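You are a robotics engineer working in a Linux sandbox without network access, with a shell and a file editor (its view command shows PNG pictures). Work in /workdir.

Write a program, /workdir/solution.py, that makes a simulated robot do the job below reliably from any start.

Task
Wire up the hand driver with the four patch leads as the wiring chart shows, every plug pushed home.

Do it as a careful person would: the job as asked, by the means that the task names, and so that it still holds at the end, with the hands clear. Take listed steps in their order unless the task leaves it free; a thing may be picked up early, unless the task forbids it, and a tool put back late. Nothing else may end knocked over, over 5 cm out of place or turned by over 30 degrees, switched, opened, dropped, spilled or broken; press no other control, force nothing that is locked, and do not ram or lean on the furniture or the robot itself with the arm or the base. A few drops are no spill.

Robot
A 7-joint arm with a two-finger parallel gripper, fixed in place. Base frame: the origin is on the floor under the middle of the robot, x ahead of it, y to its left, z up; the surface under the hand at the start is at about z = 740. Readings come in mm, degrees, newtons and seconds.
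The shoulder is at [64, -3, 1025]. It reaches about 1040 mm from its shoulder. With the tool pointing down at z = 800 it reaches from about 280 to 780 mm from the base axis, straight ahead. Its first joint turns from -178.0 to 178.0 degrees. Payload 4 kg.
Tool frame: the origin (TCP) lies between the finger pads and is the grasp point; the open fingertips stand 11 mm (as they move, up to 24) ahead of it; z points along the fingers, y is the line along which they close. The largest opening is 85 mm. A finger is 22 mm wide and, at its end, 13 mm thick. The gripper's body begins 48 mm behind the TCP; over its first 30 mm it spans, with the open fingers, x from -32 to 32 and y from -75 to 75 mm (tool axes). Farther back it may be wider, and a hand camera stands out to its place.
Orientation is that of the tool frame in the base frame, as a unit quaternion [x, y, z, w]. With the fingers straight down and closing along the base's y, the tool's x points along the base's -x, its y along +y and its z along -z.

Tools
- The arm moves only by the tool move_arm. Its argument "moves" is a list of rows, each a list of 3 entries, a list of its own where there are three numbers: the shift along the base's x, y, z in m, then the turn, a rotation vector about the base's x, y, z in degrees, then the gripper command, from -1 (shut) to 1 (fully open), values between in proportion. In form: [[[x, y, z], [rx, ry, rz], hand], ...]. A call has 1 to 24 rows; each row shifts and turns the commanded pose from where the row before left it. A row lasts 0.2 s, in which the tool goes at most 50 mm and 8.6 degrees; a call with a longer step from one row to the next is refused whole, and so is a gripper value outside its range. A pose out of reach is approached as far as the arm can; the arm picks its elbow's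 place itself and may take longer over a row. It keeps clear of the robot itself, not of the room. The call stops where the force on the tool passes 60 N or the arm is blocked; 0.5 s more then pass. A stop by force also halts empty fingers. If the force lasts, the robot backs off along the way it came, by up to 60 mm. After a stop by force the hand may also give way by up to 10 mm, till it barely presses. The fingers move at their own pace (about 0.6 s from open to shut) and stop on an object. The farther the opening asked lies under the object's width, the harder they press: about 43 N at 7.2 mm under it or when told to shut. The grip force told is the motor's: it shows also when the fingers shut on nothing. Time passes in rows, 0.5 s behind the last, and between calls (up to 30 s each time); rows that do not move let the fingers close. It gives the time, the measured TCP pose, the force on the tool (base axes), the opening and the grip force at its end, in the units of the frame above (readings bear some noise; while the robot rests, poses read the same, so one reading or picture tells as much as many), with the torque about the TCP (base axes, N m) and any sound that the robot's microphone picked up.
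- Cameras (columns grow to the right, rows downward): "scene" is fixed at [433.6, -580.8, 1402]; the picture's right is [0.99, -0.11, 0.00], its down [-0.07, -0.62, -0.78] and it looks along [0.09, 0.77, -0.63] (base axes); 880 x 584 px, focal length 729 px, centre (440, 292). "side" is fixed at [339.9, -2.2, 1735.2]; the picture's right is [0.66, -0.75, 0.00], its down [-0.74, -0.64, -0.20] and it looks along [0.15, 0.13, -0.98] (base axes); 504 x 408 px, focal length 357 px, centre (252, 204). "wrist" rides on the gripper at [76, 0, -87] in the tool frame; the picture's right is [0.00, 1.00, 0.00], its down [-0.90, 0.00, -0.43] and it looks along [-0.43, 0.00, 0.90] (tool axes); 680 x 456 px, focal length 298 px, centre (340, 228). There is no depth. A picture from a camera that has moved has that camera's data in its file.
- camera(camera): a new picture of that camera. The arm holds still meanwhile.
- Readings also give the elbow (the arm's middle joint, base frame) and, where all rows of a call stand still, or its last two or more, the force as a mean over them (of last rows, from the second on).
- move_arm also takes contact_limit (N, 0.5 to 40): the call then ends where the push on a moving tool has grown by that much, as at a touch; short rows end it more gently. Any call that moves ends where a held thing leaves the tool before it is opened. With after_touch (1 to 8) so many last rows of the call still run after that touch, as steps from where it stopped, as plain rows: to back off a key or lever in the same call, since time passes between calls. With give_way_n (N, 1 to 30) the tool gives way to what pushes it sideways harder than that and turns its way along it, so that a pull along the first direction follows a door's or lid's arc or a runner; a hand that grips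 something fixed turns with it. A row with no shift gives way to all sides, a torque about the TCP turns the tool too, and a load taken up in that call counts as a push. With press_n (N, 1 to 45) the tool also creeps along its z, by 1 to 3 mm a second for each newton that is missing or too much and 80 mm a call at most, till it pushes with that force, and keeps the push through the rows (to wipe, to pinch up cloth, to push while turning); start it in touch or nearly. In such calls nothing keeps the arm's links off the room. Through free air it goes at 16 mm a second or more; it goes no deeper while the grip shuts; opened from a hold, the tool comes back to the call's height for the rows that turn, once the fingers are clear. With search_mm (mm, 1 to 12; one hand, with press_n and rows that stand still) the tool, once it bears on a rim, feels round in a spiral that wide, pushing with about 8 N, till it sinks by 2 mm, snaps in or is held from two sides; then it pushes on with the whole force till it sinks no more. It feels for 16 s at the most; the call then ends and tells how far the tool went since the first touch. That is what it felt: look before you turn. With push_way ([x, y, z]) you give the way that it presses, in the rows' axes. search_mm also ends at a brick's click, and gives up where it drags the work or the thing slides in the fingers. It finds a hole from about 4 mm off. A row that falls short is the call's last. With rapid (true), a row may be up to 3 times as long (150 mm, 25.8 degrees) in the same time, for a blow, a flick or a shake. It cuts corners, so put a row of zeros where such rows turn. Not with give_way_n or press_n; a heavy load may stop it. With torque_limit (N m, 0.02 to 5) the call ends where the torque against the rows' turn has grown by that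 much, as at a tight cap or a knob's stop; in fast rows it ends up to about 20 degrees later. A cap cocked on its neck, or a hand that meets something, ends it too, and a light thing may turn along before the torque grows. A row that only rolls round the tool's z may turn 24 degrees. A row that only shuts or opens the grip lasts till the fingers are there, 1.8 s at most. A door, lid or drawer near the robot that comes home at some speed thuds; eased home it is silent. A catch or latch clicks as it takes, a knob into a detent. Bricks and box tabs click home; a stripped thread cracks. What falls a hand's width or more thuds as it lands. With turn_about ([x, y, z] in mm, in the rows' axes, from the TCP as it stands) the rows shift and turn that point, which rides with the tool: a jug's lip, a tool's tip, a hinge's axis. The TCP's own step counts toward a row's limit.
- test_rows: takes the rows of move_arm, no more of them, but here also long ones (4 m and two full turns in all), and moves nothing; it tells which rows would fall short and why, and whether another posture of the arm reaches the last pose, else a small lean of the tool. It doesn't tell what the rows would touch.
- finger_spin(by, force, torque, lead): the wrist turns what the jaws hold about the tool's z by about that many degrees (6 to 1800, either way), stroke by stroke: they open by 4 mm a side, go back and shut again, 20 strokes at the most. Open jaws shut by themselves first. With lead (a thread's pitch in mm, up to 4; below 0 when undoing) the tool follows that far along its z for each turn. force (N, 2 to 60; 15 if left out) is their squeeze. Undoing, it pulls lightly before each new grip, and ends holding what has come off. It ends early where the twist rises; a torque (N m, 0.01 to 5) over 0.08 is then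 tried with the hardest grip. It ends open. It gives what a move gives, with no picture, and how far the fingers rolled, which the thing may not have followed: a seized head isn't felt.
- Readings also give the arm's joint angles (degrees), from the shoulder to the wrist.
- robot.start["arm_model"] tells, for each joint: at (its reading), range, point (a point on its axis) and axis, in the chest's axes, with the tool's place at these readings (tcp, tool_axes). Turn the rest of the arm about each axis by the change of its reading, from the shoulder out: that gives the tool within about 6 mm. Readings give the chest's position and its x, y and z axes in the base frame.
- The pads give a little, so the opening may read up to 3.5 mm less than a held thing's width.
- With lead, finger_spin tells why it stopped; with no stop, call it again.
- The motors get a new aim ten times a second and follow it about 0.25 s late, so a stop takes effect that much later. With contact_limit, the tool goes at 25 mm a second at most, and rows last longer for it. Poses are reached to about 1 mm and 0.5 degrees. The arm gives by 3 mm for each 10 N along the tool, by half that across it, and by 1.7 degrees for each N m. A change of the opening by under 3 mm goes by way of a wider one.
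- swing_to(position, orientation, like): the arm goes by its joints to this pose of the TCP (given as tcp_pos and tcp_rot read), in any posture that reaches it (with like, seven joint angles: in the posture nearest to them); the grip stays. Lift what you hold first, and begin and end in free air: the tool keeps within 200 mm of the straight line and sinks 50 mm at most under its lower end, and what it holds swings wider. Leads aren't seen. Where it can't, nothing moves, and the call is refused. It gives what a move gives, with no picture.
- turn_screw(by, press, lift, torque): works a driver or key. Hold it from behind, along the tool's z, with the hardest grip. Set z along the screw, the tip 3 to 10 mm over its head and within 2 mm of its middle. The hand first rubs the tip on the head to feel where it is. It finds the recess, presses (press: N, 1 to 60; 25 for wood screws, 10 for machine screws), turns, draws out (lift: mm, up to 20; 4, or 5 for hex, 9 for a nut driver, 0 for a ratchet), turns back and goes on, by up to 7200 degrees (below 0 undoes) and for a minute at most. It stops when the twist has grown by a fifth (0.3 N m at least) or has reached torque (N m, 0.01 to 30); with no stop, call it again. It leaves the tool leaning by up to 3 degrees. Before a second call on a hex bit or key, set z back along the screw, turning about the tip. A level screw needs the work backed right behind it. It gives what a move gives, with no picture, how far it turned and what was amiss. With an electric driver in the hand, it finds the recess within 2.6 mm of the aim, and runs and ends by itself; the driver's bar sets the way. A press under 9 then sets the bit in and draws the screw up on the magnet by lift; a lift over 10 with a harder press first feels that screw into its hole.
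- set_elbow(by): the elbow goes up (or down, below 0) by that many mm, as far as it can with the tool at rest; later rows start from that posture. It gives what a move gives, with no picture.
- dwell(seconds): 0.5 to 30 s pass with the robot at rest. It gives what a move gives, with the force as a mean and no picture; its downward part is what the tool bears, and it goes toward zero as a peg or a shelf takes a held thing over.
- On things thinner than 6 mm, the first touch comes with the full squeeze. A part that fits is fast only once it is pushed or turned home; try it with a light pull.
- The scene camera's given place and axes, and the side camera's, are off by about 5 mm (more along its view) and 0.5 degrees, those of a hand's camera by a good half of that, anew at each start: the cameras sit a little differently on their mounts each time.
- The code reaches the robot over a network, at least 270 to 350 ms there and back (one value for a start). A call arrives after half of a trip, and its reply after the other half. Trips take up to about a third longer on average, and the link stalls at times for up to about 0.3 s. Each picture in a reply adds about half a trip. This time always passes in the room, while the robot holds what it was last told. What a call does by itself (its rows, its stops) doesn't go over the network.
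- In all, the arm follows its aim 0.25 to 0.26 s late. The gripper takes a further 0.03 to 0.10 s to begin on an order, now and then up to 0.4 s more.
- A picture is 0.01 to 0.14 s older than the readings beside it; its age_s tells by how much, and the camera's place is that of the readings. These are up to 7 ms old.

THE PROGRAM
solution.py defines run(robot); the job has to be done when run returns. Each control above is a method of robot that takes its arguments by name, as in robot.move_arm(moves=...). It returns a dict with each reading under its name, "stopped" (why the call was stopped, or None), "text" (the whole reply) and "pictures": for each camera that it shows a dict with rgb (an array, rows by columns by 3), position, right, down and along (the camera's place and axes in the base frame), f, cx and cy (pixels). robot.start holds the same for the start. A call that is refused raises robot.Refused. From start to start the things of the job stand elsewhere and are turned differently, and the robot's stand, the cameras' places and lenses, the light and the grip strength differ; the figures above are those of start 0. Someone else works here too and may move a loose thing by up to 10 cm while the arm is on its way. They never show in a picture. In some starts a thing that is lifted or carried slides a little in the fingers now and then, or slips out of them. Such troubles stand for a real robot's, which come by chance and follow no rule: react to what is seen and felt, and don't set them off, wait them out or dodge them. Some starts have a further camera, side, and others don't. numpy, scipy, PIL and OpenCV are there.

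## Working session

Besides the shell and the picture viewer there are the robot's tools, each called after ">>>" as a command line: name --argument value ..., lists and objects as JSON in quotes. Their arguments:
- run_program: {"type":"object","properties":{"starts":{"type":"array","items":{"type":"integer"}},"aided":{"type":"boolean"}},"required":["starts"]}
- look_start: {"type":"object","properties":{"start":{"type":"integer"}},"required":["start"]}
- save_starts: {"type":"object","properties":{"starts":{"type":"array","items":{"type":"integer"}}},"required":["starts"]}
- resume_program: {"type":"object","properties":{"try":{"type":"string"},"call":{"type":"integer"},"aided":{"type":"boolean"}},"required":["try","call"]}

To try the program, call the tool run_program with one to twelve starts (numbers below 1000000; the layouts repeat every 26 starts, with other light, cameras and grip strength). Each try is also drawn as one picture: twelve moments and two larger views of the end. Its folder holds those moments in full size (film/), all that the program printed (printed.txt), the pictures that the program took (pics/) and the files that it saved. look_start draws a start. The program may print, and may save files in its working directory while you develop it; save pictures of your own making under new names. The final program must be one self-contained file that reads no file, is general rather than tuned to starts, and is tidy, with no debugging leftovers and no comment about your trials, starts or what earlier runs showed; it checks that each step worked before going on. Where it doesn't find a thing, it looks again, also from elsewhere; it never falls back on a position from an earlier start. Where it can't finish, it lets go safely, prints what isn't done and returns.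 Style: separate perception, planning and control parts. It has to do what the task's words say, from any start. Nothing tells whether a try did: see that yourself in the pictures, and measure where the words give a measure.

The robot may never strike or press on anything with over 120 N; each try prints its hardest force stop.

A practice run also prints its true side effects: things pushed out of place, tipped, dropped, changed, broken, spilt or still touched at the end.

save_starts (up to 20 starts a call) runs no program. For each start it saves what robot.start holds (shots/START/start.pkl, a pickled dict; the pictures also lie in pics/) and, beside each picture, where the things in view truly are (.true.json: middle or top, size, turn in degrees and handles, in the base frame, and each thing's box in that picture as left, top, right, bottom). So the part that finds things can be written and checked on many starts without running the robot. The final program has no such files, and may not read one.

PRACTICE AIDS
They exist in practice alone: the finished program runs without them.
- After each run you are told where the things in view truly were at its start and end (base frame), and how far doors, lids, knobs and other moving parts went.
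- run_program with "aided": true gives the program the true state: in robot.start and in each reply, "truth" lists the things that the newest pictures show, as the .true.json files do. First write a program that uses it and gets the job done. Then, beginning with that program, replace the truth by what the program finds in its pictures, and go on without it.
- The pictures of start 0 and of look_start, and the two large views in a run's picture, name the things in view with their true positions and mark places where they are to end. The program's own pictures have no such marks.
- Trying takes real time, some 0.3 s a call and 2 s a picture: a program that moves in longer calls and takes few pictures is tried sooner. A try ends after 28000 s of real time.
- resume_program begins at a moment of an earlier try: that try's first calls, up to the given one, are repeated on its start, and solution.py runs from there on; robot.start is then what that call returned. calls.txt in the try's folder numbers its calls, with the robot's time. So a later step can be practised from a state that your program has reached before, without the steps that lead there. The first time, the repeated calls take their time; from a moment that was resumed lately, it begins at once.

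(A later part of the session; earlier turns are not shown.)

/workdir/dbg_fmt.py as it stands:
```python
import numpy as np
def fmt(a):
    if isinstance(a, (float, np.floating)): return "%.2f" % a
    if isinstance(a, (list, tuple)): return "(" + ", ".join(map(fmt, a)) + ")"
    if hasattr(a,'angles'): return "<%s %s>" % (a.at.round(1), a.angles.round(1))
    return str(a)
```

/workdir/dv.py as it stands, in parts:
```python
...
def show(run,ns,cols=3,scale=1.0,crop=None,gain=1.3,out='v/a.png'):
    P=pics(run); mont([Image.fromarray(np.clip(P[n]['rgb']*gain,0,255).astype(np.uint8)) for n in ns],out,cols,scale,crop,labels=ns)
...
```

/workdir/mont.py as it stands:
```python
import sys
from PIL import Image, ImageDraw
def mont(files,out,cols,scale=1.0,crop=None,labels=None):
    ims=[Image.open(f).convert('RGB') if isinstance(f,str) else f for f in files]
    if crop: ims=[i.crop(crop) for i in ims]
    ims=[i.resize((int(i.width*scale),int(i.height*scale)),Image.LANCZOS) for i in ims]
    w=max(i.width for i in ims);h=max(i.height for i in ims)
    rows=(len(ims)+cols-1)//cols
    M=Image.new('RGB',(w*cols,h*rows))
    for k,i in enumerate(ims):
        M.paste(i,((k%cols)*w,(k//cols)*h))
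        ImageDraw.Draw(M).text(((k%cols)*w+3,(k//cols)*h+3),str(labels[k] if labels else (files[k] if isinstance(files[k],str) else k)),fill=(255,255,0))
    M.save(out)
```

```bash
cd /workdir && sed -n 930,1420p main.py
```

```text
READY_BACK = 80.0
SNAG_FORCE = 4.0
ROUNDS = 60


class Arm:
    """Moves the tool to poses, and keeps the latest readings."""

    def __init__(self, robot):
        self.robot = robot
        self.reading = robot.start
        self.grip = 1.0
        self.mount = np.zeros(6)
        self.sounds = []

    @property
    def pose(self):
        axes = Rotation.from_quat(self.reading["tcp_rot"]).as_matrix()
        return Pose(np.array(self.reading["tcp_pos"], float), axes)

    @property
    def force(self):
        return np.array(self.reading.get("mean force", self.reading["wrist_force"]), float)

    @property
    def gap(self):
        return self.reading["finger_gap"]

    @property
    def holds_plug(self):
        return self.grip == -1 and abs(self.gap - 2 * BODY_HALF[1]) < 1.5

    def row(self, shift=(0, 0, 0), rotation=(0, 0, 0)):
        return [(np.asarray(shift) / 1000).tolist(), np.asarray(rotation, float).tolist(), self.grip]

    def send(self, rows, **options):
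        """Run the rows; gives the reason if they were stopped."""
        for first in range(0, len(rows), 24):
            self.reading = self.robot.move_arm(moves=rows[first:first + 24], **options)
            self.sounds.append(str(self.reading.get("heard", "")))
            if self.reading["stopped"]:
                break
        return self.reading["stopped"]

    def heard(self, sound):
        """Whether this sound came since it was last asked for."""
        heard = any(sound in item for item in self.sounds)
        self.sounds = [item.replace(sound, "") for item in self.sounds if item]
        return heard

    @staticmethod
    def offset(start, goal):
        return goal.at - start.at, Rotation.from_matrix(goal.axes @ start.axes.T).as_rotvec(degrees=True)

    def travel(self, *poses, step=40.0, **options):
        """Go in straight lines through the poses; gives the reason if the move was stopped."""
        rows, here = [], self.pose
        for pose in poses:
            shift, rotation = self.offset(here, pose)
            count = int(max(np.linalg.norm(shift) / step, np.linalg.norm(rotation) / min(step / 3, 8))) + 1
            rows += [self.row(shift / count, rotation / count)] * count
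            here = pose
        return self.send(rows, **options)

    def move(self, *poses, step=40.0, **options):
        """Like travel, but the tool has to get there."""
        stopped = self.travel(*poses, step=step, **options)
        if not stopped and not self.is_at(poses[-1]):
            stopped = self.travel(poses[-1], step=min(step, 15.0), **options)
        if stopped or not self.is_at(poses[-1]):
            raise Trouble(stopped or "the arm fell short of its goal")

    def is_at(self, pose):
        shift, rotation = self.offset(self.pose, pose)
        return np.linalg.norm(shift) < 7 and np.linalg.norm(rotation) < 3

    def settle(self, pose, free_axis, tolerance, tries=3):
        """Trim the pose in small steps; an error along free_axis does not matter."""
        for _ in range(tries):
            shift, rotation = self.offset(self.pose, pose)
            shift -= (shift @ free_axis) * free_axis
            if np.linalg.norm(shift) < tolerance and np.linalg.norm(rotation) < 0.8:
                break
            self.send([self.row(0.35 * shift, 0.3 * rotation)] * 2)

    def aim_gap(self, gap):
        self.grip = gap / 42.5 - 1

    def set_gap(self, gap):
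        self.aim_gap(gap)
        self.send([self.row()] * 2)

    def swing(self, like):
        orientation = Rotation.from_matrix(self.pose.axes).as_quat().tolist()
        try:
            self.reading = self.robot.swing_to(position=self.pose.at.tolist(), orientation=orientation, like=like)
        except self.robot.Refused as refusal:
            log("refused", refusal)
            return False
        return True

    def take_posture(self):
        """Bring the joints into a posture with room to turn the hand either way; the tool stays."""
        return abs(np.array(self.reading["joint angles"]) - POSTURE)[[2, 4, 5, 6]].max() < 20 or self.swing(POSTURE)

    def look(self, camera="wrist"):
        picture = self.robot.camera(camera=camera)["pictures"][camera]
        return View(picture, self.mount if camera == "wrist" else np.zeros(6))


class Job:
    """Carries out the wiring, one plug at a time."""

    def __init__(self, robot):
        self.arm = Arm(robot)
        self.plan = None
        self.plugged = set()
        self.twists = {}
        self.setbacks = Counter()
        self.shifts = Counter()
        self.unseen = Counter()
        self.obstacles = defaultdict(list)
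        self.unlatched = set()
        self.presses = Counter()
        self.in_doubt = False

    @property
    def ahead(self):
        return self.plan.row.axes[:, 0]

    def ready_arm(self):
        """Turn the wrist over, high above the table, so that its last joint is far from its stops."""
        arm = self.arm
        arm.aim_gap(APPROACH_GAP)
        for place, lean in (([500, 130, 1080], 45), ([520, 100, 1120], 55), ([420, 130, 1120], 0)):
            arm.travel(Pose(np.array(place, float), attitude(0, lean)))
            if arm.swing(FOLDED) or (arm.swing(FOLDED_WRIST_OVER) and arm.swing(FOLDED)):
                return

    def find_row(self):
        arm = self.arm
        self.ready_arm()
        for place, yaw in (([440, 130, 1100], 0), ([400, 130, 1170], 0), ([380, 250, 1120], 25), ([400, -50, 1120], -25)):
            arm.travel(Pose(np.array(place, float), attitude(yaw, 12)))
            row = guess_row(arm.look())
            if row is not None:
                return row
        row = guess_row(arm.look("scene"))
        if row is None:
            raise Trouble("the boxes were not found")
        return row

    def survey(self):
        """Measure the sockets, and with them the hand camera's true place."""
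        arm = self.arm
        rough = Planner(self.find_row(), {}, arm.robot.start)
        stations = [(-180, 0, 20, 125), (-70, -30, 25, 120), (0, 30, 5, 140), (80, 0, 30, 120),
                    (180, -30, 5, 140), (270, 30, 25, 125), (330, 0, 14, 130)]
        holes = []
        for extra in (0, 20, 40):
            for along, yaw, lean, height in stations:
                arm.travel(rough.over_row((35 if lean > 10 else 15) + extra, along + extra, height, yaw, lean))
                view = arm.look()
                holes += [(view, hole) for hole in find_holes(view, rough.row)]
            names = name_holes([hole for _, hole in holes], rough.row)
            sightings = [(view.picture, name, view.project(hole[0])) for (view, hole), name in zip(holes, names) if name]
            stations.reverse()
            if len(sightings) < 16:
                continue
            row, sockets, mount, error = adjust_row(sightings, rough.row)
            log("survey", len(holes), len(sightings), row, mount, error)
            if error < 0.3 and WANTED <= set(sockets):
                self.plan, arm.mount = Planner(row, sockets, arm.robot.start), mount
                return
        raise Trouble("the sockets were not found")

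    def seats(self, colour):
        return [self.plan.seat(name) for name in CHART[colour] if name in self.plugged]

    def overview(self):
        """Find the lying plugs, from further places if some are missing, and trace the cables."""
        arm, plan = self.arm, self.plan
        arm.aim_gap(APPROACH_GAP)
        found, views = {colour: [] for colour in CHART}, []
        stations = ((185, 80, 345), (150, 290, 270), (150, -140, 270), (270, 200, 330), (270, -40, 330), (120, 80, 240))
        for back, along, height in stations:
            arm.travel(plan.over_row(back, along, height))
            if not views and not arm.take_posture():
                self.ready_arm()
                arm.travel(plan.over_row(back, along, height))
            views.append(arm.look())
            missing = 0
            for colour, plugs in found.items():
                wanted = 2 - len(self.seats(colour))
                if len(plugs) < wanted:
                    plugs += unknown(find_plugs(views[-1], colour, plan.row, self.seats(colour)), plugs)
                missing += max(wanted - len(plugs), 0)
            if not missing:
                break
        scene = Scene()
        for colour, plugs in found.items():
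            if len(plugs) + len(self.seats(colour)) < 2:
                plugs += unknown(find_plugs(views[0], colour, plan.row, self.seats(colour), least_score=0.0), plugs)
            scene.lying.update(plan.pair_up(colour, plugs, self.plugged))
            ends, model = plan.foresee(colour, scene.lying, self.plugged)
            view = max(views, key=lambda view: view.shows(model).sum())
            scene.courses[colour] = trace_cable(view, colour, plan.row, *ends.values()) if len(ends) == 2 else NOTHING
        traced = [colour for colour in CHART if len(scene.courses[colour]) > 2]
        for upper, lower in permutations(traced, 2):
            if places := passes_over(views[0], scene.courses[upper], scene.courses[lower]):
                scene.crossings[upper, lower] = places
        log("lying", len(views), [(SOCKETS[n][1], p) for n, p in scene.lying.items()])
        return scene

    def look_from_above(self, name, scene):
        """The plug seen again from straight over it, with the picture, its cable, and all else around."""
        colour, plug = SOCKETS[name][1], scene.lying[name]
        self.arm.move(self.plan.top_view(plug))
        view = self.arm.look()
        seen = find_again(view, colour, self.plan.row, self.seats(colour), plug)
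        clutter = Clutter(NOTHING, np.reshape(self.obstacles[name], (-1, 3)), 1.0)
        if seen is None:
            self.unseen[name] += 1
            if self.unseen[name] % 2:
                raise Trouble("the plug is no longer where it was seen")
            # It is caught up in something and has to be drawn out by its cable.
            clutter += Clutter.of(NOTHING, {name: plug}, 1.0)
        own = scene.courses[colour][::1 if name == CHART[colour][0] else -1]
        for other in CHART:
            course = own[int(OWN_CABLE / CABLE_STEP):] if other == colour else scene.courses[other]
            if len(course) > 2:
                course = np.vstack([follow_cable(view, other, course), course[~view.shows(course)]])
            ends = self.plan.ends(other, scene.lying, self.plugged)
            clutter += Clutter.of(course, {key: pose for key, pose in ends.items() if key != name}, 1.0)
        return seen or plug, view, own, clutter

    def measure_lying(self, views, colour, plug):
        """The plug's pose: flat on the table unless the pictures show that it rests on something."""
        flat, flat_agree = fit_plug(views, colour, plug, FLAT, reaches=(4, 3, 2))
        loose, loose_agree = fit_plug(views, colour, flat, LOOSE, reaches=(4, 3, 2, 2))
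        change = flat.inverse() @ loose
        log("flat", flat, flat_agree, "loose", change, loose_agree)
        if max(flat_agree, loose_agree) < 0.55:
            raise Trouble("the plug is no longer where it was seen")
        return loose if change.at[2] > 1.2 and loose_agree > flat_agree + 0.05 else flat

    def hover_over(self, tool):
        self.arm.move(self.plan.within_reach(tool.shifted(115 * UP)), tool.shifted(42 * UP), step=25)

    def come_down(self, tool):
        """Lower the open fingers gently to this pose."""
        arm = self.arm
        arm.settle(Pose(tool.at + (arm.pose.at - tool.at) * UP, tool.axes), UP, 1.5, tries=2)
        if not arm.travel(tool.shifted(5 * UP), step=5, contact_limit=4):
            arm.travel(tool, step=2, contact_limit=4)
        if arm.pose.at[2] > tool.at[2] + 3.5:
            raise Trouble("the fingers met something on the way down", fingertips(tool))

    def take_hold(self, plug):
        """Shut the fingers; gives the plug's pose in the tool frame, once they have squared it up."""
        arm = self.arm
        arm.set_gap(0)
        if not arm.holds_plug:
            raise Trouble("the fingers did not close on the plug alone", fingertips(arm.pose))
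        held = arm.pose.inverse() @ plug
        pitch = (Pose(np.zeros(3), TOOL_DOWN) @ held).angles[1]
        log("held", held.at, pitch)
        return Pose(held.at * [1, 0, 1], TOOL_DOWN @ turn(0, pitch))

    def slide_in(self, colour, plug, tool):
        """Slide the open fingers along the plug, pushing its neighbours aside, and take hold."""
        arm = self.arm
        landing = arm.pose
        if arm.travel(tool, step=3, contact_limit=3):
            raise Trouble("the fingers met something beside the plug", fingertips(landing))
        expected = arm.pose @ self.take_hold(plug)
        seen, agree = find_held(arm.look(), colour, expected, ALONG, reaches=(16, 10, 5, 3, 2))
        pushed = expected.local(seen.at)[0]
        log("slid in", pushed, agree)
        if agree < 0.6 or not -4 < pushed < 9:
            raise Trouble("the plug was pushed along")
        return arm.pose.inverse() @ level(expected, pushed)

    def pick(self, colour, plug, view, clutter, grip):
        """Grip the plug and free it from cables that lie on it; gives its pose in the tool frame."""
        arm, plan = self.arm, self.plan
        depth = SHALLOW if clutter.hindrance(level(plug, grip.along), np.inf) > 0.15 else DEEP
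        self.hover_over(plan.grip(level(plug, grip.landing), grip.lean, depth))
        plug = self.measure_lying([view, arm.look()], colour, plug)
        self.come_down(plan.grip(level(plug, grip.landing), grip.lean, depth))
        if grip.landing == grip.along:
            held = self.take_hold(plug)
        else:
            held = self.slide_in(colour, plug, plan.grip(level(plug, grip.along), grip.lean, depth))
        back = clutter.over_front(plug, colour, grip.along)
        log("depth", depth, "back", back)
        if back:
            self.carry(arm.pose.shifted(UP - back * level(plug).axes[:, 0]), step=5)
        return held

    def carry(self, *poses, step=20.0):
        self.arm.move(*poses, step=step, contact_limit=SNAG_FORCE)
        if not self.arm.holds_plug:
            raise Trouble("the plug has slipped out of the fingers")

    def check_hold(self, name, held):
        """Make sure that the plug has not slid; gives its pose in the tool frame, trimmed sideways."""
        view, expected = self.arm.look(), self.arm.pose @ held
        seen, agree = find_held(view, SOCKETS[name][1], expected, BETWEEN_FINGERS, reaches=(6, 4, 2, 2))
        change = expected.inverse() @ seen
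        sight = unit(expected.local(view.pose.at) * [1, 0, 1])
        slide = max(abs(np.cross(sight, change.at)[1]) / 1.8, abs(sight @ change.at) / 6.5,
                    abs(change.angles[1]) / 8, (1 - agree) / 0.3)
        log("in hand", name, held.at, np.cross(sight, change.at)[1], sight @ change.at, change, agree, slide)
        if slide > 1 + 0.3 * self.setbacks[name]:
            raise Trouble("the plug has slid in the fingers")
        return Pose(held.at + held.axes[:, 1] * change.at[1], held.axes) if slide < 1 else held

    def press_in(self, home, pin_length, search):
        """Press the plug in, feeling for the hole; gives whether it snapped in."""
        arm, ahead = self.arm, self.ahead
        arm.heard("snap")
        arm.send([arm.row()] * 8, press_n=22, search_mm=search, push_way=ahead.tolist())
        log("pressed", arm.pose.at - home.at, arm.reading.get("heard"), arm.reading.get("the tool went since the first touch"))
        if arm.heard("snap"):
            return True
        if (home.at - arm.pose.at) @ ahead < pin_length - 3.5:
            arm.send([arm.row()] * 8, press_n=32, push_way=ahead.tolist())
            log("pressed again", arm.pose.at - home.at, arm.reading.get("heard"))
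        return arm.heard("snap")

    def holds_fast(self):
        """Try the plug with a light pull, and push it back."""
        arm, ahead = self.arm, self.ahead
        pushed = arm.pose.at
        arm.send([arm.row(-1.0 * ahead)] * 3 + [arm.row()] * 3)
        pull, give = arm.force @ ahead, (pushed - arm.pose.at) @ ahead
        arm.send([arm.row(2.0 * ahead)] * 3 + [arm.row()] * 2)
        log("pull", pull, give, "then", arm.force, arm.pose.at - pushed)
        return give < 1.0

    def insert(self, name, held):
        arm, plan, ahead = self.arm, self.plan, self.ahead
        seat, pin_length = plan.seat(name), PIN_LENGTH[SOCKETS[name][1]]
        ready = (seat @ held.inverse()).shifted(-READY_BACK * ahead + 3 * UP)
        lifted = arm.pose.shifted((ready.at[2] + CARRY_RISE - arm.pose.at[2]) * UP - 6 * ahead)
        room = -plan.row.local((arm.pose @ held).at)[0]
        self.carry(lifted, lifted.shifted(-max(70 - room, 0) * ahead), ready.shifted(CARRY_RISE * UP), ready)
        for search in (3, 4, 5):
            held = self.check_hold(name, held)
            home = seat @ held.inverse()
            near = home.shifted(-(pin_length + 3) * ahead)
            self.carry(near.shifted(-3 * ahead), near, step=5)
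            arm.settle(near, ahead, 0.5)
            log("near", arm.pose.at - near.at)
            snapped = self.press_in(home, pin_length, search)
            if (home.at - arm.pose.at) @ ahead < (6 if snapped else 2.5) or not arm.holds_plug:
                if not (snapped and arm.holds_plug and self.holds_fast()):
                    self.unlatched.add(name)
                self.plugged.add(name)
                self.let_go()
                return
            arm.move(arm.pose.shifted(((near.at - arm.pose.at) @ ahead - 3) * ahead), step=3)
            self.carry(ready)
        raise Trouble("the plug did not go in")

    def let_go(self):
        """Open the fingers and rise clear of the leads and the boxes."""
        arm = self.arm
        arm.set_gap(APPROACH_GAP)
        here = arm.pose
        rise = max(self.plan.table_z + SAFE_HEIGHT - here.at[2], 0)
        first = here.shifted(min(rise, 30) * UP - 4 * self.ahead)
        arm.travel(first, self.plan.within_reach(here.shifted(rise * UP - 25 * self.ahead)), step=15)

    def shift_plug(self, name, plug, course, clutter, scene):
        """Move a plug that cannot be fetched as it lies to a clear place."""
        arm = self.arm
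        ends = self.plan.ends(SOCKETS[name][1], scene.lying, self.plugged)
        partner = next((pose for key, pose in ends.items() if key != name), None)
        self.shifts[name] += 1
        self.setbacks[name] += 0.2
        tool, goal, rise = self.plan.shift_for(plug, name, course, clutter, partner, self.shifts[name] - 1)
        log("shift", plug, "grip", plug.local(tool.at), (plug.inverse() @ tool).angles, "by", goal.at - tool.at, wrap(goal.angles[0] - tool.angles[0]), rise)
        self.reach_for(tool)
        arm.travel(arm.pose.shifted(rise * UP), goal.shifted(rise * UP), step=5, contact_limit=3)
        if rise > 1:
            arm.travel(arm.pose.shifted((goal.at[2] + 1 - arm.pose.at[2]) * UP), step=4, contact_limit=3)
        self.let_go()

    def serve(self, name, scene):
        plug, view, course, clutter = self.look_from_above(name, scene)
        grip, hindrance = self.plan.push_grip(plug, name, clutter, may_slide=self.shifts[name] > 0)
        log("serve", name, plug, grip, "hindrance", hindrance)
        if hindrance > 5.5 + min(0.5 * self.shifts[name], 2):
            self.shift_plug(name, plug, course, clutter, scene)
        else:
            self.insert(name, self.pick(SOCKETS[name][1], plug, view, clutter, grip))

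    def recover(self):
        """Lay down a plug that is still in the hand, then let go and rise."""
        arm, plan = self.arm, self.plan
        if arm.grip == -1 and arm.gap > 2 and arm.pose.at[2] > plan.table_z + 36:
            here = arm.pose
            back = here.shifted(-max(100 + plan.row.local(here.at)[0], 0) * self.ahead)
            arm.travel(back, step=5)
            down = arm.pose.shifted((plan.table_z + FINGER_REACH + 2 - arm.pose.at[2]) * UP)
            arm.travel(down, step=4, contact_limit=4)
        self.let_go()

    def reach_for(self, tool):
        self.hover_over(tool)
        self.come_down(tool)
        self.arm.set_gap(0)

    def press_from_behind(self, plug):
        """Push a loose plug home by its back, with the fingers shut on its boot."""
        self.reach_for(self.plan.upright_grip(level(plug, BOOT_GRIP), DROOP))
        if self.arm.gap > 2 * CABLE_RADIUS:
            self.arm.send([self.arm.row()] * 10, press_n=28, push_way=self.ahead.tolist())
        log("behind", self.arm.gap, self.arm.reading.get("heard"))
        self.let_go()

    def inspect(self):
        """Look at every plug that was put in, and see to the first that is not home; gives whether all are."""
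        arm, plan = self.arm, self.plan
        view = None
        for name in sorted(self.plugged, key=lambda name: SOCKETS[name][0]):
            seat = plan.seat(name)
            if view is None or abs(seat.local(view.pose.at)[1]) > 45:
                arm.travel(plan.within_reach(plan.top_view(seat).shifted(seat.axes @ [0, 25, 0])))
                view = arm.look()
            plug = find_seated(view, SOCKETS[name][1], seat)
            log("inspect", name, plug and seat.inverse() @ plug)
            out = -seat.local(plug.at)[0] if plug else np.inf
            if out < 2 and name not in self.unlatched:
                continue
            self.unlatched.discard(name)
            if out < 5.5 and self.presses[name] < 2:
                self.presses[name] += 1
                self.press_from_behind(plug)
                return False
            self.plugged.remove(name)
            self.presses[name] = 0
            if plug:
                self.reach_for(plan.upright_grip(level(plug, -7), DROOP + 4))
                self.recover()
                return False
        return True

    def wire(self):
        for _ in range(ROUNDS):
            name = None
            try:
                if self.arm.heard("pop") or self.unlatched or self.plugged == WANTED:
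                    self.in_doubt = True
                if self.in_doubt and not self.inspect():
                    continue
                self.in_doubt = False
                if self.plugged == WANTED:
                    return
                scene = self.overview()
                self.twists = scene.twists() | self.twists
                name = self.plan.next_socket(scene, self.plugged, self.twists, self.setbacks)
                if name is None:
                    return
                self.serve(name, scene)
            except Trouble as trouble:
                log("TROUBLE", name, trouble)
                self.setbacks[name] += 1
                self.obstacles[name] += trouble.obstacles
                self.recover()


def run(robot):
    job = Job(robot)
    try:
        job.survey()
        job.wire()
    except (Trouble, robot.Refused) as trouble:
        print("Gave up:", trouble)
    if job.plan is not None:
        job.recover()
        job.arm.travel(job.plan.over_row(185, 80, 300))
    if job.plugged != WANTED:
        print("Not plugged in:", ", ".join(sorted(WANTED - job.plugged)))
    elif job.in_doubt:
        print("Not every plug could be confirmed as pushed home.")
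    else:
        print("All four leads are plugged in.")
```

```bash
cd /workdir && cat dbg.py; cat runs/012_start48/printed.txt; grep -nE "FAULT|TROUBLE|inspect|behind|shift|pressed|take" runs/012_start48/log.txt | cut -c1-200
```

```text
# ---- development only
import time as _time
np.set_printoptions(precision=2, suppress=True, linewidth=200)
_N = [0]
_LOG = [None]


def _fmt(a):
    if isinstance(a, (float, np.floating)): return "%.2f" % a
    if isinstance(a, (list, tuple)): return "(" + ", ".join(map(_fmt, a)) + ")"
    if isinstance(a, Pose): return "<%s %s>" % (a.at.round(1), a.angles.round(1))
    return str(a)


def log(*a):
    print("[%d]" % _N[0], *map(_fmt, a), file=_LOG[0], flush=True)


class _Spy:
    def __init__(s, r):
        s.r = r; s.start = r.start; s.Refused = r.Refused; s.f = open("trace.txt", "w"); s.pics = {}

    def __getattr__(s, name):
        def call(**k):
            out = getattr(s.r, name)(**k); _N[0] += 1
            if name == "camera":
                p = out["pictures"][k["camera"]]
                s.pics[_N[0]] = dict(p, rgb=cv2.imencode(".png", p["rgb"])[1], truth=out.get("truth"))
                print(_N[0], "camera", k["camera"], file=s.f)
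            elif "tcp_pos" in out:
                print(_N[0], name, len(k.get("moves", [])), {a: b for a, b in k.items() if a not in ("moves", "push_way", "orientation")} or "", out["tcp_pos"], "F", out.get("mean force", out["wrist_force"]), out["finger_gap"], out["grip_force"], np.round(out["joint angles"]).astype(int).tolist(), out.get("heard", ""), out["stopped"] or "", file=s.f)
            else:
                print(_N[0], name, out["text"], file=s.f)
            s.f.flush()
            return out
        return call


_run = run


def run(robot):
    import pickle
    _LOG[0] = open('log.txt', 'w')
    spy = _Spy(robot)
    try:
        _run(spy)
    finally:
        pickle.dump(spy.pics, open("pics.pkl", "wb"))
Not plugged in: force sensor WRIST
10:[33] FAULT short 2.00 13.00 [-3.64 -0.35 -0.7 ] None
11:[38] inspect computer ROBOT <[-3.4 -0.3 -0. ] [-0.2 -0.  -0. ]>
12:[44] behind 7.90 snap
13:[48] inspect computer ROBOT <[ 0.7  0.  -0. ] [ 1. -0. -0.]>
20:[59] FAULT slip
21:[63] TROUBLE hand driver NET the plug has slipped out of the fingers
30:[80] FAULT short 6.00 14.00 [-4.4 -0.4 -1. ] None
31:[85] inspect computer ROBOT <[ 0.9 -0.1 -0. ] [ 0.5 -0.  -0. ]>
32:[87] inspect hand driver WRIST <[-4.7  0.  -0. ] [-0.1 -0.  -0. ]>
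33:[93] behind 7.90 snap
34:[97] inspect computer ROBOT <[ 0.8  0.2 -0. ] [ 1.2 -0.  -0. ]>
35:[99] inspect hand driver WRIST <[-0.2  0.1 -0. ] [-0.8 -0.  -0. ]>
42:[110] TROUBLE force sensor WRIST stopped in row 3: the force on the tool changed by as much as was asked; the commanded pose now lies on the row's line, as far along as the tool got
43:[116] inspect computer ROBOT <[ 0.6 -0.3 -0. ] [-0.5 -0.  -0. ]>
44:[118] inspect hand driver WRIST None
51:[128] FAULT slide_z
54:[131] pressed [-3.83 -0.95  4.9 ] None (9.30, -1.20, 4.50)
55:[132] pressed again [ 1.57 -0.35  1.8 ] None
56:[136] inspect computer ROBOT <[ 0.9 -0.1 -0. ] [ 0.8 -0.  -0. ]>
57:[138] inspect hand driver WRIST <[-2.9  0.4  0. ] [-2.2  0.   0. ]>
58:[144] behind 8.20 snap
59:[148] inspect computer ROBOT <[ 1.  -0.2 -0. ] [ 0.8 -0.  -0. ]>
60:[150] inspect hand driver WRIST <[-0.7  0.5  0. ] [-1.3 -0.   0. ]>
67:[163] FAULT slide_x
70:[167] pressed [-1.13  0.14 -0.46] None (13.40, 0.00, 0.60)
71:[168] pressed again [ 3.57  0.24 -2.76] None
72:[172] inspect computer ROBOT <[ 0.8  0.2 -0. ] [ 0.6 -0.  -0. ]>
73:[174] inspect hand driver WRIST <[-1.   0.3  0. ] [-1.1  0.   0. ]>
74:[174] inspect hand driver STOP <[-2.7 -0.4 -0. ] [-0.3 -0.   0. ]>
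75:[177] TROUBLE None the fingers met something on the way down
76:[181] inspect computer ROBOT <[ 0.8 -0.  -0. ] [ 0.8 -0.  -0. ]>
77:[183] inspect hand driver WRIST <[-1.   0.1  0. ] [-1.2 -0.   0. ]>
78:[183] inspect hand driver STOP <[-2.7 -0.2 -0. ] [ 0.6 -0.   0. ]>
79:[190] behind 8.50 snap
80:[194] inspect computer ROBOT <[ 1.  -0.2 -0. ] [ 0.5 -0.  -0. ]>
81:[196] inspect hand driver WRIST <[-0.9  0.3  0. ] [-1.  0.  0.]>
82:[196] inspect hand driver STOP <[ 0.5  0.1 -0. ] [ 0.2 -0.   0. ]>
89:[206] FAULT pitch
92:[211] FAULT slip_near
93:[214] pressed [ 7.1  -1.38 -2.7 ] None (0.20, -1.60, -2.90)
94:[215] pressed again [ 7.9  -1.38 -2.5 ] None
95:[219] inspect computer ROBOT <[ 1.  0. -0.] [ 0.9 -0.  -0. ]>
96:[221] inspect hand driver WRIST <[-1.   0.6  0. ] [-1.1  0.   0. ]>
97:[221] inspect hand driver STOP <[ 0.3  0.4 -0. ] [ 0.1 -0.   0. ]>
98:[223] inspect hand driver POWER None
107:[239] FAULT short 1.00 10.00 [-0.01  0.2  -0.51] snap
108:[244] inspect computer ROBOT <[ 0.6 -0.3 -0. ] [ 0.3 -0.  -0. ]>
109:[246] inspect hand driver WRIST <[-1.1  0.2  0. ] [-0.9 -0.   0. ]>
110:[246] inspect hand driver STOP <[ 0.1 -0.1 -0. ] [ 0.2 -0.   0. ]>
111:[248] inspect hand driver POWER <[-0.3 -0.2 -0. ] [ 0.2 -0.  -0. ]>
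112:[253] behind 8.40 None
113:[257] inspect computer ROBOT <[ 0.7 -0.5 -0. ] [ 0. -0. -0.]>
114:[259] inspect hand driver WRIST <[-1.   0.4  0. ] [-0.7 -0.   0. ]>
115:[259] inspect hand driver STOP <[ 0.2  0.1 -0. ] [ 0.3 -0.   0. ]>
116:[261] inspect hand driver POWER <[ 0.4  0.4 -0. ] [-1.3 -0.  -0. ]>
125:[274] pressed [ 0.75  0.48 -0.  ] snap (6.70, 0.70, 1.30)
135:[294] pressed [-1.85  0.64 -0.11] None (9.70, 0.50, 0.90)
136:[295] pressed again [ 2.85  0.94 -1.61] snap
141:[303] TROUBLE force sensor WRIST the plug lies where the hand cannot get at it
144:[309] TROUBLE force sensor WRIST the plug is no longer where it was seen
148:[315] TROUBLE force sensor WRIST the plug lies where the hand cannot get at it
152:[321] TROUBLE force sensor WRIST the plug lies where the hand cannot get at it
155:[327] TROUBLE force sensor WRIST the plug is no longer where it was seen
164:[344] pressed [ 2.19 -0.36 -0.06] snap (7.30, -0.10, 1.20)
```

```bash
cd /workdir && sed -n 14,66p runs/012_start48/log.txt | cut -c1-330; echo ......; sed -n 136,170p runs/012_start48/log.txt | cut -c1-330; cat dv.py
```

```text
[50] lying 1 ((red, <[535.6 416.4 747.3] [34.4  0.   0. ]>), (red, <[589.8 332.3 747.3] [34.3  0.   0. ]>), (yellow, <[549.9 233.4 747.3] [4.5 0.  0. ]>), (yellow, <[556.3 133.2 747.3] [ 3.7 -0.   0. ]>), (black, <[456.5 160.8 747.3] [28.7 -0.  -0. ]>), (black, <[503.6  72.5 747.3] [28.4  0.   0. ]>), (blue, <[568.9 -65.7 747.3]
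[50] plan (0.91, hand driver NET) ((power supply 24 V, 0.24), (hand driver POWER, 0.24), (stop box OUT, 2.00), (hand driver STOP, 2.00), (hand driver WRIST, 0.26), (force sensor WRIST, 0.16), (hand driver NET, 0.00)) {('black', 'yellow'): [(14, 81)]} ()
[52] serve hand driver NET <[569.  -65.3 747.3] [ 0.4 -0.  -0. ]> Grip(landing=-2.5, along=-2.5, lean=12) hindrance 0.00
[54] flat <[569.4 -65.4 747.3] [ 0.7 -0.  -0. ]> 0.93 loose <[ 0.4  0.  -0.4] [-0.  -0.2  0.2]> 0.93
[58] held [-2.32 -0.18 22.3 ] 12.06
[58] depth 5.20 back 0.00
[59] FAULT slip
[63] TROUBLE hand driver NET the plug has slipped out of the fingers
[67] lying 1 ((red, <[535.4 416.8 747.3] [34.4  0.   0. ]>), (red, <[589.5 332.6 747.3] [34.  0.  0.]>), (yellow, <[549.7 233.6 747.3] [4.9 0.  0. ]>), (yellow, <[556.  133.5 747.3] [3.2 0.  0. ]>), (black, <[456.3 161.  747.3] [28.8 -0.  -0. ]>), (black, <[503.2  72.7 747.3] [28.4  0.   0. ]>), (blue, <[567.  -21.9 747.3] [25.1
[67] plan (1.02, hand driver WRIST) ((power supply 24 V, 0.24), (hand driver POWER, 0.24), (stop box OUT, 2.01), (hand driver STOP, 2.00), (hand driver WRIST, 0.25), (force sensor WRIST, 0.17), (hand driver NET, 1.63)) {('black', 'yellow'): [(14, 81)]} ()
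[69] serve hand driver WRIST <[456.4 161.  747.3] [29.1  0.   0. ]> Grip(landing=-2.5, along=-2.5, lean=12) hindrance 0.01
[71] flat <[456.5 160.9 747.3] [29.1  0.   0. ]> 1.00 loose <[-0.1  0.1  0.3] [0.1 1.7 1.2]> 1.00
[74] held [-2.78 -0.66 22.58] 11.87
[74] depth 5.20 back 0.00
[76] in hand hand driver WRIST [-2.78 -0.   22.58] 0.03 -1.61 <[ 1.2  0.1 -1.1] [ 0.  -0.1 -0. ]> 1.00 0.25
[79] near [0.7 0.2 0. ]
[80] FAULT short 6.00 14.00 [-4.4 -0.4 -1. ] None
[85] inspect computer ROBOT <[ 0.9 -0.1 -0. ] [ 0.5 -0.  -0. ]>
[87] inspect hand driver WRIST <[-4.7  0.  -0. ] [-0.1 -0.  -0. ]>
[93] behind 7.90 snap
[97] inspect computer ROBOT <[ 0.8  0.2 -0. ] [ 1.2 -0.  -0. ]>
[99] inspect hand driver WRIST <[-0.2  0.1 -0. ] [-0.8 -0.  -0. ]>
[101] lying 1 ((red, <[536.  417.1 747.3] [34.4  0.   0. ]>), (red, <[590.2 332.8 747.3] [34.3  0.   0. ]>), (yellow, <[550.3 233.8 747.3] [5.2 0.  0. ]>), (yellow, <[556.4 133.4 747.3] [ 3.5  0.  -0. ]>), (black, <[545.   63.5 747.3] [38.9  0.  -0. ]>), (blue, <[569.4 -24.6 747.3] [21.4 -0.  -0. ]>))
[101] plan (1.02, force sensor WRIST) ((power supply 24 V, 0.24), (hand driver POWER, 0.24), (stop box OUT, 0.01), (hand driver STOP, 0.00), (force sensor WRIST, 0.31), (hand driver NET, 1.59)) {} ()
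[103] serve force sensor WRIST <[544.9  63.6 747.3] [38.8  0.   0. ]> Grip(landing=-2.5, along=-2.5, lean=12) hindrance 0.00
[105] flat <[545.1  63.4 747.3] [38.8  0.   0. ]> 0.93 loose <[0.  0.1 0. ] [0.2 0.6 1.5]> 0.92
[109] held [-2.87  0.61 23.34] 12.08
[109] depth 5.20 back 0.00
[110] TROUBLE force sensor WRIST stopped in row 3: the force on the tool changed by as much as was asked; the commanded pose now lies on the row's line, as far along as the tool got
[116] inspect computer ROBOT <[ 0.6 -0.3 -0. ] [-0.5 -0.  -0. ]>
[118] inspect hand driver WRIST None
[120] lying 1 ((red, <[535.6 416.4 747.3] [34.2  0.   0. ]>), (red, <[589.6 332.2 747.3] [34.  0.  0.]>), (yellow, <[550.  233.5 747.3] [5.2 0.  0. ]>), (yellow, <[556.2 133.2 747.3] [3.3 0.  0. ]>), (black, <[537.4  68.4 747.3] [41.4 -0.   0. ]>), (black, <[593.5  76.4 747.3] [175.8  -0.    0. ]>), (blue, <[567.2 -22.1 747.3] [
[120] plan (5.55, hand driver WRIST) ((power supply 24 V, 0.24), (hand driver POWER, 0.24), (stop box OUT, 0.01), (hand driver STOP, 0.00), (hand driver WRIST, 0.35), (force sensor WRIST, 11.81), (hand driver NET, 1.64)) {} ()
[122] serve hand driver WRIST <[532.2  63.6 747.3] [40.9  0.   0. ]> Grip(landing=-2.5, along=-2.5, lean=12) hindrance 0.00
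[124] flat <[532.1  63.7 747.3] [40.9  0.   0. ]> 0.98 loose <[-0.3  0.   0.7] [-0.   3.1  0.1]> 0.96
[127] held [-2.52  0.32 21.61] 11.92
[127] depth 5.20 back 0.00
[128] FAULT slide_z
[129] in hand hand driver WRIST [-3.24  0.   18.19] 0.36 4.42 <[-3.1 -0.1  3.2] [-0.   0.1  0. ]> 0.75 0.83
[130] near [0.17 0.34 0.3 ]
[131] pressed [-3.83 -0.95  4.9 ] None (9.30, -1.20, 4.50)
[132] pressed again [ 1.57 -0.35  1.8 ] None
[136] inspect computer ROBOT <[ 0.9 -0.1 -0. ] [ 0.8 -0.  -0. ]>
[138] inspect hand driver WRIST <[-2.9  0.4  0. ] [-2.2  0.   0. ]>
[144] behind 8.20 snap
[148] inspect computer ROBOT <[ 1.  -0.2 -0. ] [ 0.8 -0.  -0. ]>
[150] inspect hand driver WRIST <[-0.7  0.5  0. ] [-1.3 -0.   0. ]>
[154] lying 2 ((red, <[535.9 416.9 747.3] [34.7  0.   0. ]>), (red, <[590.  332.6 747.3] [33.5  0.   0. ]>), (yellow, <[550.3 233.6 747.3] [4.9 0.  0. ]>), (yellow, <[556.2 133.4 747.3] [ 3.6 -0.  -0. ]>), (black, <[614.6  72.9 747.3] [111.3   0.   -0. ]>), (blue, <[567.6 -21.7 747.3] [26.8  0.  -0. ]>))
[154] plan (7.29, hand driver STOP) ((power supply 24 V, 0.25), (hand driver POWER, 0.23), (stop box OUT, 0.00), (hand driver STOP, 0.00), (force sensor WRIST, 8.03), (hand driver NET, 1.65)) {} ()
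[156] serve hand driver STOP <[556.4 133.5 747.3] [ 3.5 -0.  -0. ]> Grip(landing=-2.5, along=-2.5, lean=12) hindrance 0.00
[158] flat <[556.4 133.3 747.3] [ 3.6  0.  -0. ]> 0.99 loose <[ 0.1 -0.  -0.3] [-0.1 -0.2 -0.2]> 0.99
[162] held [-2.34  0.14 21.48] 11.95
[162] depth 5.20 back 0.00
......
[295] pressed again [ 2.85  0.94 -1.61] snap
[297] pull -25.98 0.00 then [-34.07  -6.86   7.71] [ 0.8 -0.2  0.2]
[301] lying 1 ((black, <[597.7  26.  747.3] [-104.3    0.    -0. ]>), (blue, <[567.3 -22.  747.3] [26.2  0.  -0. ]>))
[301] plan (7.86, force sensor WRIST) ((force sensor WRIST, 7.72), (hand driver NET, 1.64)) {('red', 'yellow'): [(79, 46)]} ()
[303] serve force sensor WRIST <[593.9  27.  747.3] [-87.4   0.   -0. ]> None hindrance inf
[303] TROUBLE force sensor WRIST the plug lies where the hand cannot get at it
[307] lying 1 ((black, <[598.3  25.8 747.3] [-105.1   -0.     0. ]>), (blue, <[567.6 -21.9 747.3] [26.5  0.  -0. ]>))
[307] plan (9.70, force sensor WRIST) ((force sensor WRIST, 9.56), (hand driver NET, 1.65)) {('red', 'yellow'): [(79, 46)]} ()
[309] TROUBLE force sensor WRIST the plug is no longer where it was seen
[313] lying 1 ((black, <[598.   26.2 747.3] [-104.6    0.     0. ]>), (blue, <[567.6 -21.8 747.3] [27.  0. -0.]>))
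[313] plan (11.18, force sensor WRIST) ((force sensor WRIST, 11.03), (hand driver NET, 1.65)) {('red', 'yellow'): [(79, 46)]} ()
[315] serve force sensor WRIST <[594.1  27.6 747.3] [-86.6   0.   -0. ]> None hindrance inf
[315] TROUBLE force sensor WRIST the plug lies where the hand cannot get at it
[319] lying 1 ((black, <[597.9  26.  747.3] [-104.9    0.     0. ]>), (blue, <[567.6 -22.  747.3] [26.5  0.  -0. ]>))
[319] plan (12.99, force sensor WRIST) ((force sensor WRIST, 12.84), (hand driver NET, 1.65)) {('red', 'yellow'): [(79, 46)]} ()
[321] serve force sensor WRIST <[597.9  26.  747.3] [-104.9    0.     0. ]> None hindrance inf
[321] TROUBLE force sensor WRIST the plug lies where the hand cannot get at it
[325] lying 1 ((black, <[598.1  25.9 747.3] [-105.5    0.     0. ]>), (blue, <[567.3 -21.9 747.3] [25.8  0.  -0. ]>))
[325] plan (14.81, force sensor WRIST) ((force sensor WRIST, 14.67), (hand driver NET, 1.64)) {('red', 'yellow'): [(79, 46)]} ()
[327] TROUBLE force sensor WRIST the plug is no longer where it was seen
[331] lying 1 ((black, <[598.4  26.1 747.3] [-104.3    0.     0. ]>), (blue, <[567.8 -22.  747.3] [25.2  0.  -0. ]>))
[331] plan (15.14, hand driver NET) ((force sensor WRIST, 16.12), (hand driver NET, 1.63)) {('red', 'yellow'): [(79, 46)]} ()
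[333] serve hand driver NET <[567.8 -21.8 747.3] [25.8 -0.  -0. ]> Grip(landing=-2.5, along=-2.5, lean=12) hindrance 0.00
[335] flat <[568.5 -21.6 747.3] [26.3 -0.  -0. ]> 0.90 loose <[ 0.5 -0.1 -1.2] [-0.3 -5.7 -0.5]> 0.91
[339] held [-2.74  0.1  21.62] 11.64
[339] depth 5.20 back 0.00
[341] in hand hand driver NET [-2.74  0.   21.62] -0.12 -2.57 <[ 1.8 -0.  -1.8] [-0.  -1.1  0. ]> 0.98 0.40
[343] near [-0.71 -0.26 -0.16]
[344] pressed [ 2.19 -0.36 -0.06] snap (7.30, -0.10, 1.20)
[346] pull 3.12 0.10 then [-6.35 -0.96  1.82] [0.1 0.  0.2]
import pickle,cv2,glob,numpy as np,sys
from PIL import Image
from mont import mont
import main as M
from main import *
np.set_printoptions(precision=2, suppress=True, linewidth=200)
M.log=print
def pics(run):
    d=pickle.load(open(glob.glob(f'runs/{run}/pics.pkl')[0],'rb'))
    for p in d.values(): p['rgb']=cv2.imdecode(p['rgb'],1)
    return d
def show(run,ns,cols=3,scale=1.0,crop=None,gain=1.3,out='v/a.png'):
    P=pics(run); mont([Image.fromarray(np.clip(P[n]['rgb']*gain,0,255).astype(np.uint8)) for n in ns],out,cols,scale,crop,labels=ns)
import re
f=lambda t:np.array(t.split(),float)
def setup(run):
    txt=open(f'runs/{run}/log.txt').read()
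    m=re.findall(r'survey \d+ \d+ <\[(.*?)\] \[(.*?)\]> \[(.*?)\]',txt)[-1]
    return pics(run),txt,Pose(f(m[0]),turn(f(m[1])[0])),f(m[2])
```

```bash
cd /workdir && sed -n 100,120p runs/012_start48/trace.txt | cut -c1-260; grep -n camera runs/012_start48/trace.txt | awk '{print $1}' | cut -d: -f2 | tr '\n' ' '
```

```text
100 move_arm 8  [440.0, 97.9, 1084.1] F [0.2, 0.0, 0.2] 22.9 0.1 [-22, 17, -49, 86, -167, -83, -27]  
101 camera wrist
102 move_arm 7  [601.6, 61.4, 878.0] F [-1.0, -0.7, 0.3] 22.9 0.0 [-14, 47, -38, 78, -150, -65, -28]  
103 camera wrist
104 move_arm 9  [537.5, 59.9, 809.8] F [0.5, -0.2, -0.3] 22.9 0.0 [-27, 44, -44, 108, -136, -33, -3]  
105 camera wrist
106 move_arm 2  [540.3, 58.7, 810.1] F [-0.4, 0.9, 0.3] 22.9 0.0 [-26, 45, -44, 107, -136, -34, -3]  
107 move_arm 8 {'contact_limit': 4} [541.7, 59.2, 772.2] F [2.1, -0.8, 2.6] 23.5 0.0 [-23, 48, -39, 108, -132, -29, -7]  
108 move_arm 3 {'contact_limit': 4} [539.6, 58.7, 769.5] F [1.7, -1.1, 3.1] 23.5 1.2 [-23, 48, -39, 109, -131, -28, -7]  
109 move_arm 2  [539.4, 58.2, 769.5] F [2.86, -0.4, 2.51] 16.9 34.9 [-23, 48, -38, 109, -131, -28, -7]  
110 move_arm 15 {'contact_limit': 4.0} [536.1, 59.2, 800.1] F [2.4, 0.0, -1.5] 16.9 34.7 [-25, 45, -43, 109, -134, -32, -5]  stopped in row 3: the force on the tool changed by as much as was asked; the commanded pose now lies on the row's line, as far along as
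111 move_arm 3  [530.2, 57.0, 800.7] F [13.6, -1.1, -3.8] 16.9 34.8 [-25, 44, -42, 111, -134, -30, -7]  
112 move_arm 9 {'contact_limit': 4} [522.6, 58.7, 769.4] F [0.0, 0.3, 0.5] 16.2 33.8 [-23, 46, -38, 112, -130, -26, -9] pop stopped in row 9: the force on the tool changed by as much as was asked; the commanded pose now lies on the row's line, as far along as 
113 move_arm 2  [522.3, 58.4, 769.4] F [-0.28, -0.1, 0.19] 23.3 0.5 [-23, 46, -38, 112, -130, -26, -9]  
114 move_arm 10  [497.7, 57.7, 888.9] F [-0.5, -1.0, -0.4] 22.8 0.0 [-35, 35, -56, 110, -144, -42, 1]  
115 move_arm 8  [665.4, -165.7, 907.6] F [0.1, 0.2, 1.0] 22.8 0.0 [-30, 56, -40, 53, -148, -80, -1]  
116 camera wrist
117 move_arm 7  [668.0, 95.1, 902.8] F [0.1, -1.2, 0.1] 22.8 0.1 [-6, 54, -38, 57, -149, -78, -26]  
118 camera wrist
119 move_arm 8  [438.3, 95.3, 1086.0] F [-0.4, -0.1, 0.0] 22.8 0.1 [-24, 16, -51, 86, -167, -83, -27]  
120 camera wrist
4 6 8 10 12 14 16 18 20 22 24 30 38 48 50 52 54 67 69 71 76 85 87 97 99 101 103 105 116 118 120 122 124 129 136 138 148 150 152 154 156 158 164 172 174 181 183 194 196 198 200 202 207 219 221 223 225 227 229 234 244 246 248 257 259 261 263 265 267 272 280 282 284 289 301 303 307 309 313 315 319 321 325 327 331 333 335 341 
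```

```bash
cd /workdir && python -c "
from dv import *
show('012_start48',[69,87,101,103,118,120,154,301,303],cols=3,scale=0.9,crop=(0,0,680,300))
"
```

```text
(no output)
```

View /workdir/v/a.png

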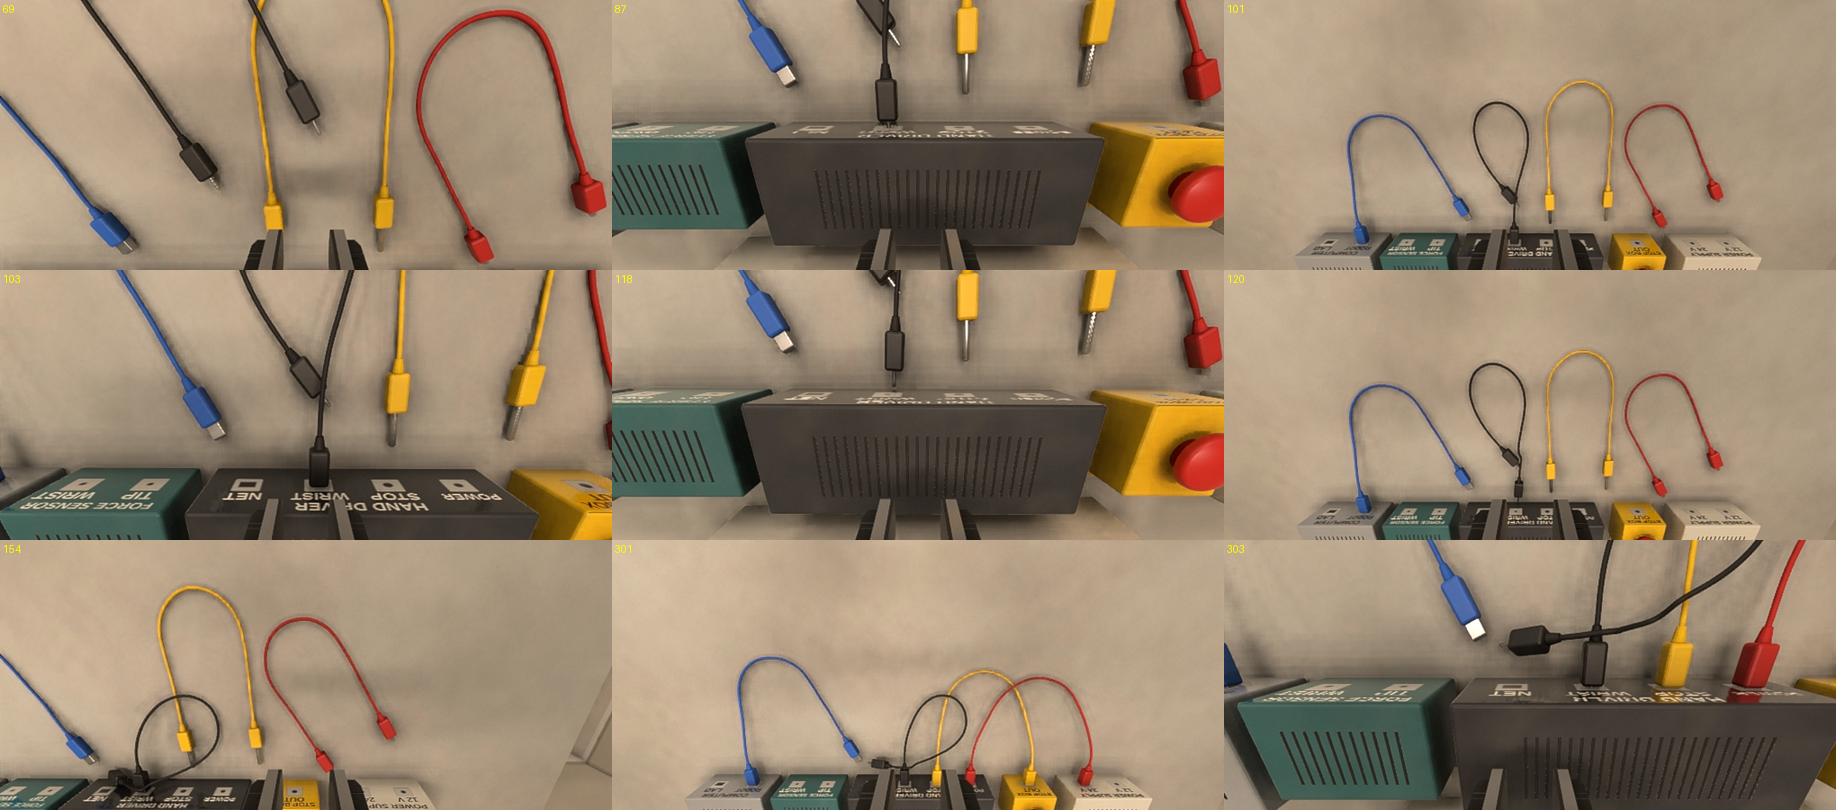

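```bash
cd /workdir && cat t13.py; cat st.py; grep -nE "FAULT|TROUBLE|behind|shift|pressed" runs/012_start50/log.txt | cut -c1-150 | head -40
```

```text
# offline replay of overview + planner on a run's pictures
import sys,time,pickle
from dv import *
import dbg_fmt
M.log=lambda *a: print(*map(dbg_fmt.fmt,a))
run=sys.argv[1]; P,txt,row,mount=setup(run)
start=pickle.load(open('shots/%d/start.pkl'%(int(run.split('start')[1])%26),'rb'))
sockets={n:row.point([0,v[0],0]) for n,v in SOCKETS.items()}
class A:
    def __init__(s,n): s.n=n; s.mount=mount
    def aim_gap(s,g): pass
    def travel(s,*a,**k): pass
    def move(s,*a,**k): pass
    def take_posture(s): return True
    def look(s):
        s.n=min(k for k in P if k>=s.n); v=View(P[s.n],mount); s.n+=1; return v
class Rb: start=start
j=Job(Rb); j.plan=Planner(row,sockets,start); j.arm=A(int(sys.argv[2]))
j.plugged={n for n in WANTED if any(k in n for k in sys.argv[3].split(',') if k)} if len(sys.argv)>3 else set()
t=time.time(); sc=j.overview(); name=j.plan.next_socket(sc,j.plugged,sc.twists(),j.setbacks); print(name,time.time()-t)
if len(sys.argv)>4:
    name=[n for n in WANTED if sys.argv[4] in n][0]; j.unseen[name]=1
    plug,view,course,cl=j.look_from_above(name,sc)
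    for ms in (False,True): print(j.plan.push_grip(plug,name,cl,ms))
    ends=j.plan.ends(SOCKETS[name][1],sc.lying,j.plugged); partner=next((p for k,p in ends.items() if k!=name),None)
    for tr in range(4):
        t=time.time(); tool,goal,rise=j.plan.shift_for(plug,name,course,cl,partner,tr)
        print(plug.local(tool.at),goal.at-tool.at,wrap(goal.angles[0]-tool.angles[0]).round(),rise,round(time.time()-t,1))
import sys,glob,re,numpy as np
np.set_printoptions(precision=2, suppress=True, linewidth=200)
f=lambda t:np.array(t.split(),float)
A=[]
for run in sorted(glob.glob('runs/'+sys.argv[1])):
    t=open(run+'/log.txt').read()
    ih=np.array([[float(a),float(b),f(c)[1],f(d)[1],float(e),float(g)] for a,b,c,d,e,g in re.findall(r'in hand .*\] (\S+) (\S+) <\[(.*?)\] \[(.*?)\]> (\S+) (\S+)',t)])
    pr=np.array([f(a) for a in re.findall(r'pressed \[(.*?)\]',t)])
    ins=[f(a)[0] for a in re.findall(r'inspect .* <\[(.*?)\]',t)]
    print(run[5:].ljust(12),len(ih),'across,along,y,pitch,agree,slide',np.median(ih,0),'max slide %.2f'%ih[:,5].max(),'pressed',np.median(pr,0),'again',t.count('again'),'insp %.1f %.1f'%(min(ins),max(ins)))
    A.append(ih)
A=np.vstack(A); print(A.min(0),A.max(0),A.std(0))
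10:[33] FAULT short 2.00 13.00 [-0.32 -0.66 -1.13] snap
12:[43] behind 8.60 None
20:[58] FAULT slip
21:[62] TROUBLE hand driver STOP the plug has slipped out of the fingers
30:[80] FAULT short 6.00 14.00 [-3.61  0.39  1.01] None
33:[93] behind 8.10 None
36:[105] behind 8.90 None
46:[134] FAULT slide_z
48:[135] TROUBLE hand driver WRIST the plug has slid in the fingers
55:[151] FAULT slide_x
58:[155] pressed [3.96 0.22 0.46] snap (6.70, 0.30, 0.90)
66:[170] FAULT pitch
69:[174] FAULT slip_near
70:[177] pressed [ 2.22 -0.42  0.39] None (0.00, 0.20, 0.00)
71:[178] pressed again [ 2.32 -0.52  0.39] None
74:[190] behind 0.00 None
86:[214] FAULT short 1.00 14.00 [-0.24  0.31 -1.19] snap
90:[227] behind 7.90 None
97:[237] shift <[645.9 -15.2 747.1] [168.1  -0.    0. ]> grip [ 4.85  0.   23.83] [ -0.  18. 180.] by [ 4.12 19.57  0.  ] 0.00 20.00
106:[262] pressed [ 1.13 -0.2  -0.17] snap (9.80, -0.20, 0.70)
116:[281] pressed [-2.38  0.44 -0.15] None (14.70, 0.50, 0.80)
117:[282] pressed again [ 3.62  0.84 -1.45] snap
127:[303] pressed [1.11 1.11 0.33] snap (7.10, 0.90, 1.30)
137:[324] pressed [-9.04  0.27  0.05] None (8.60, 0.80, 1.00)
138:[325] pressed again [ 2.56  1.07 -1.55] snap
148:[344] pressed [0.42 0.29 0.59] snap (6.70, 0.40, 1.20)
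```

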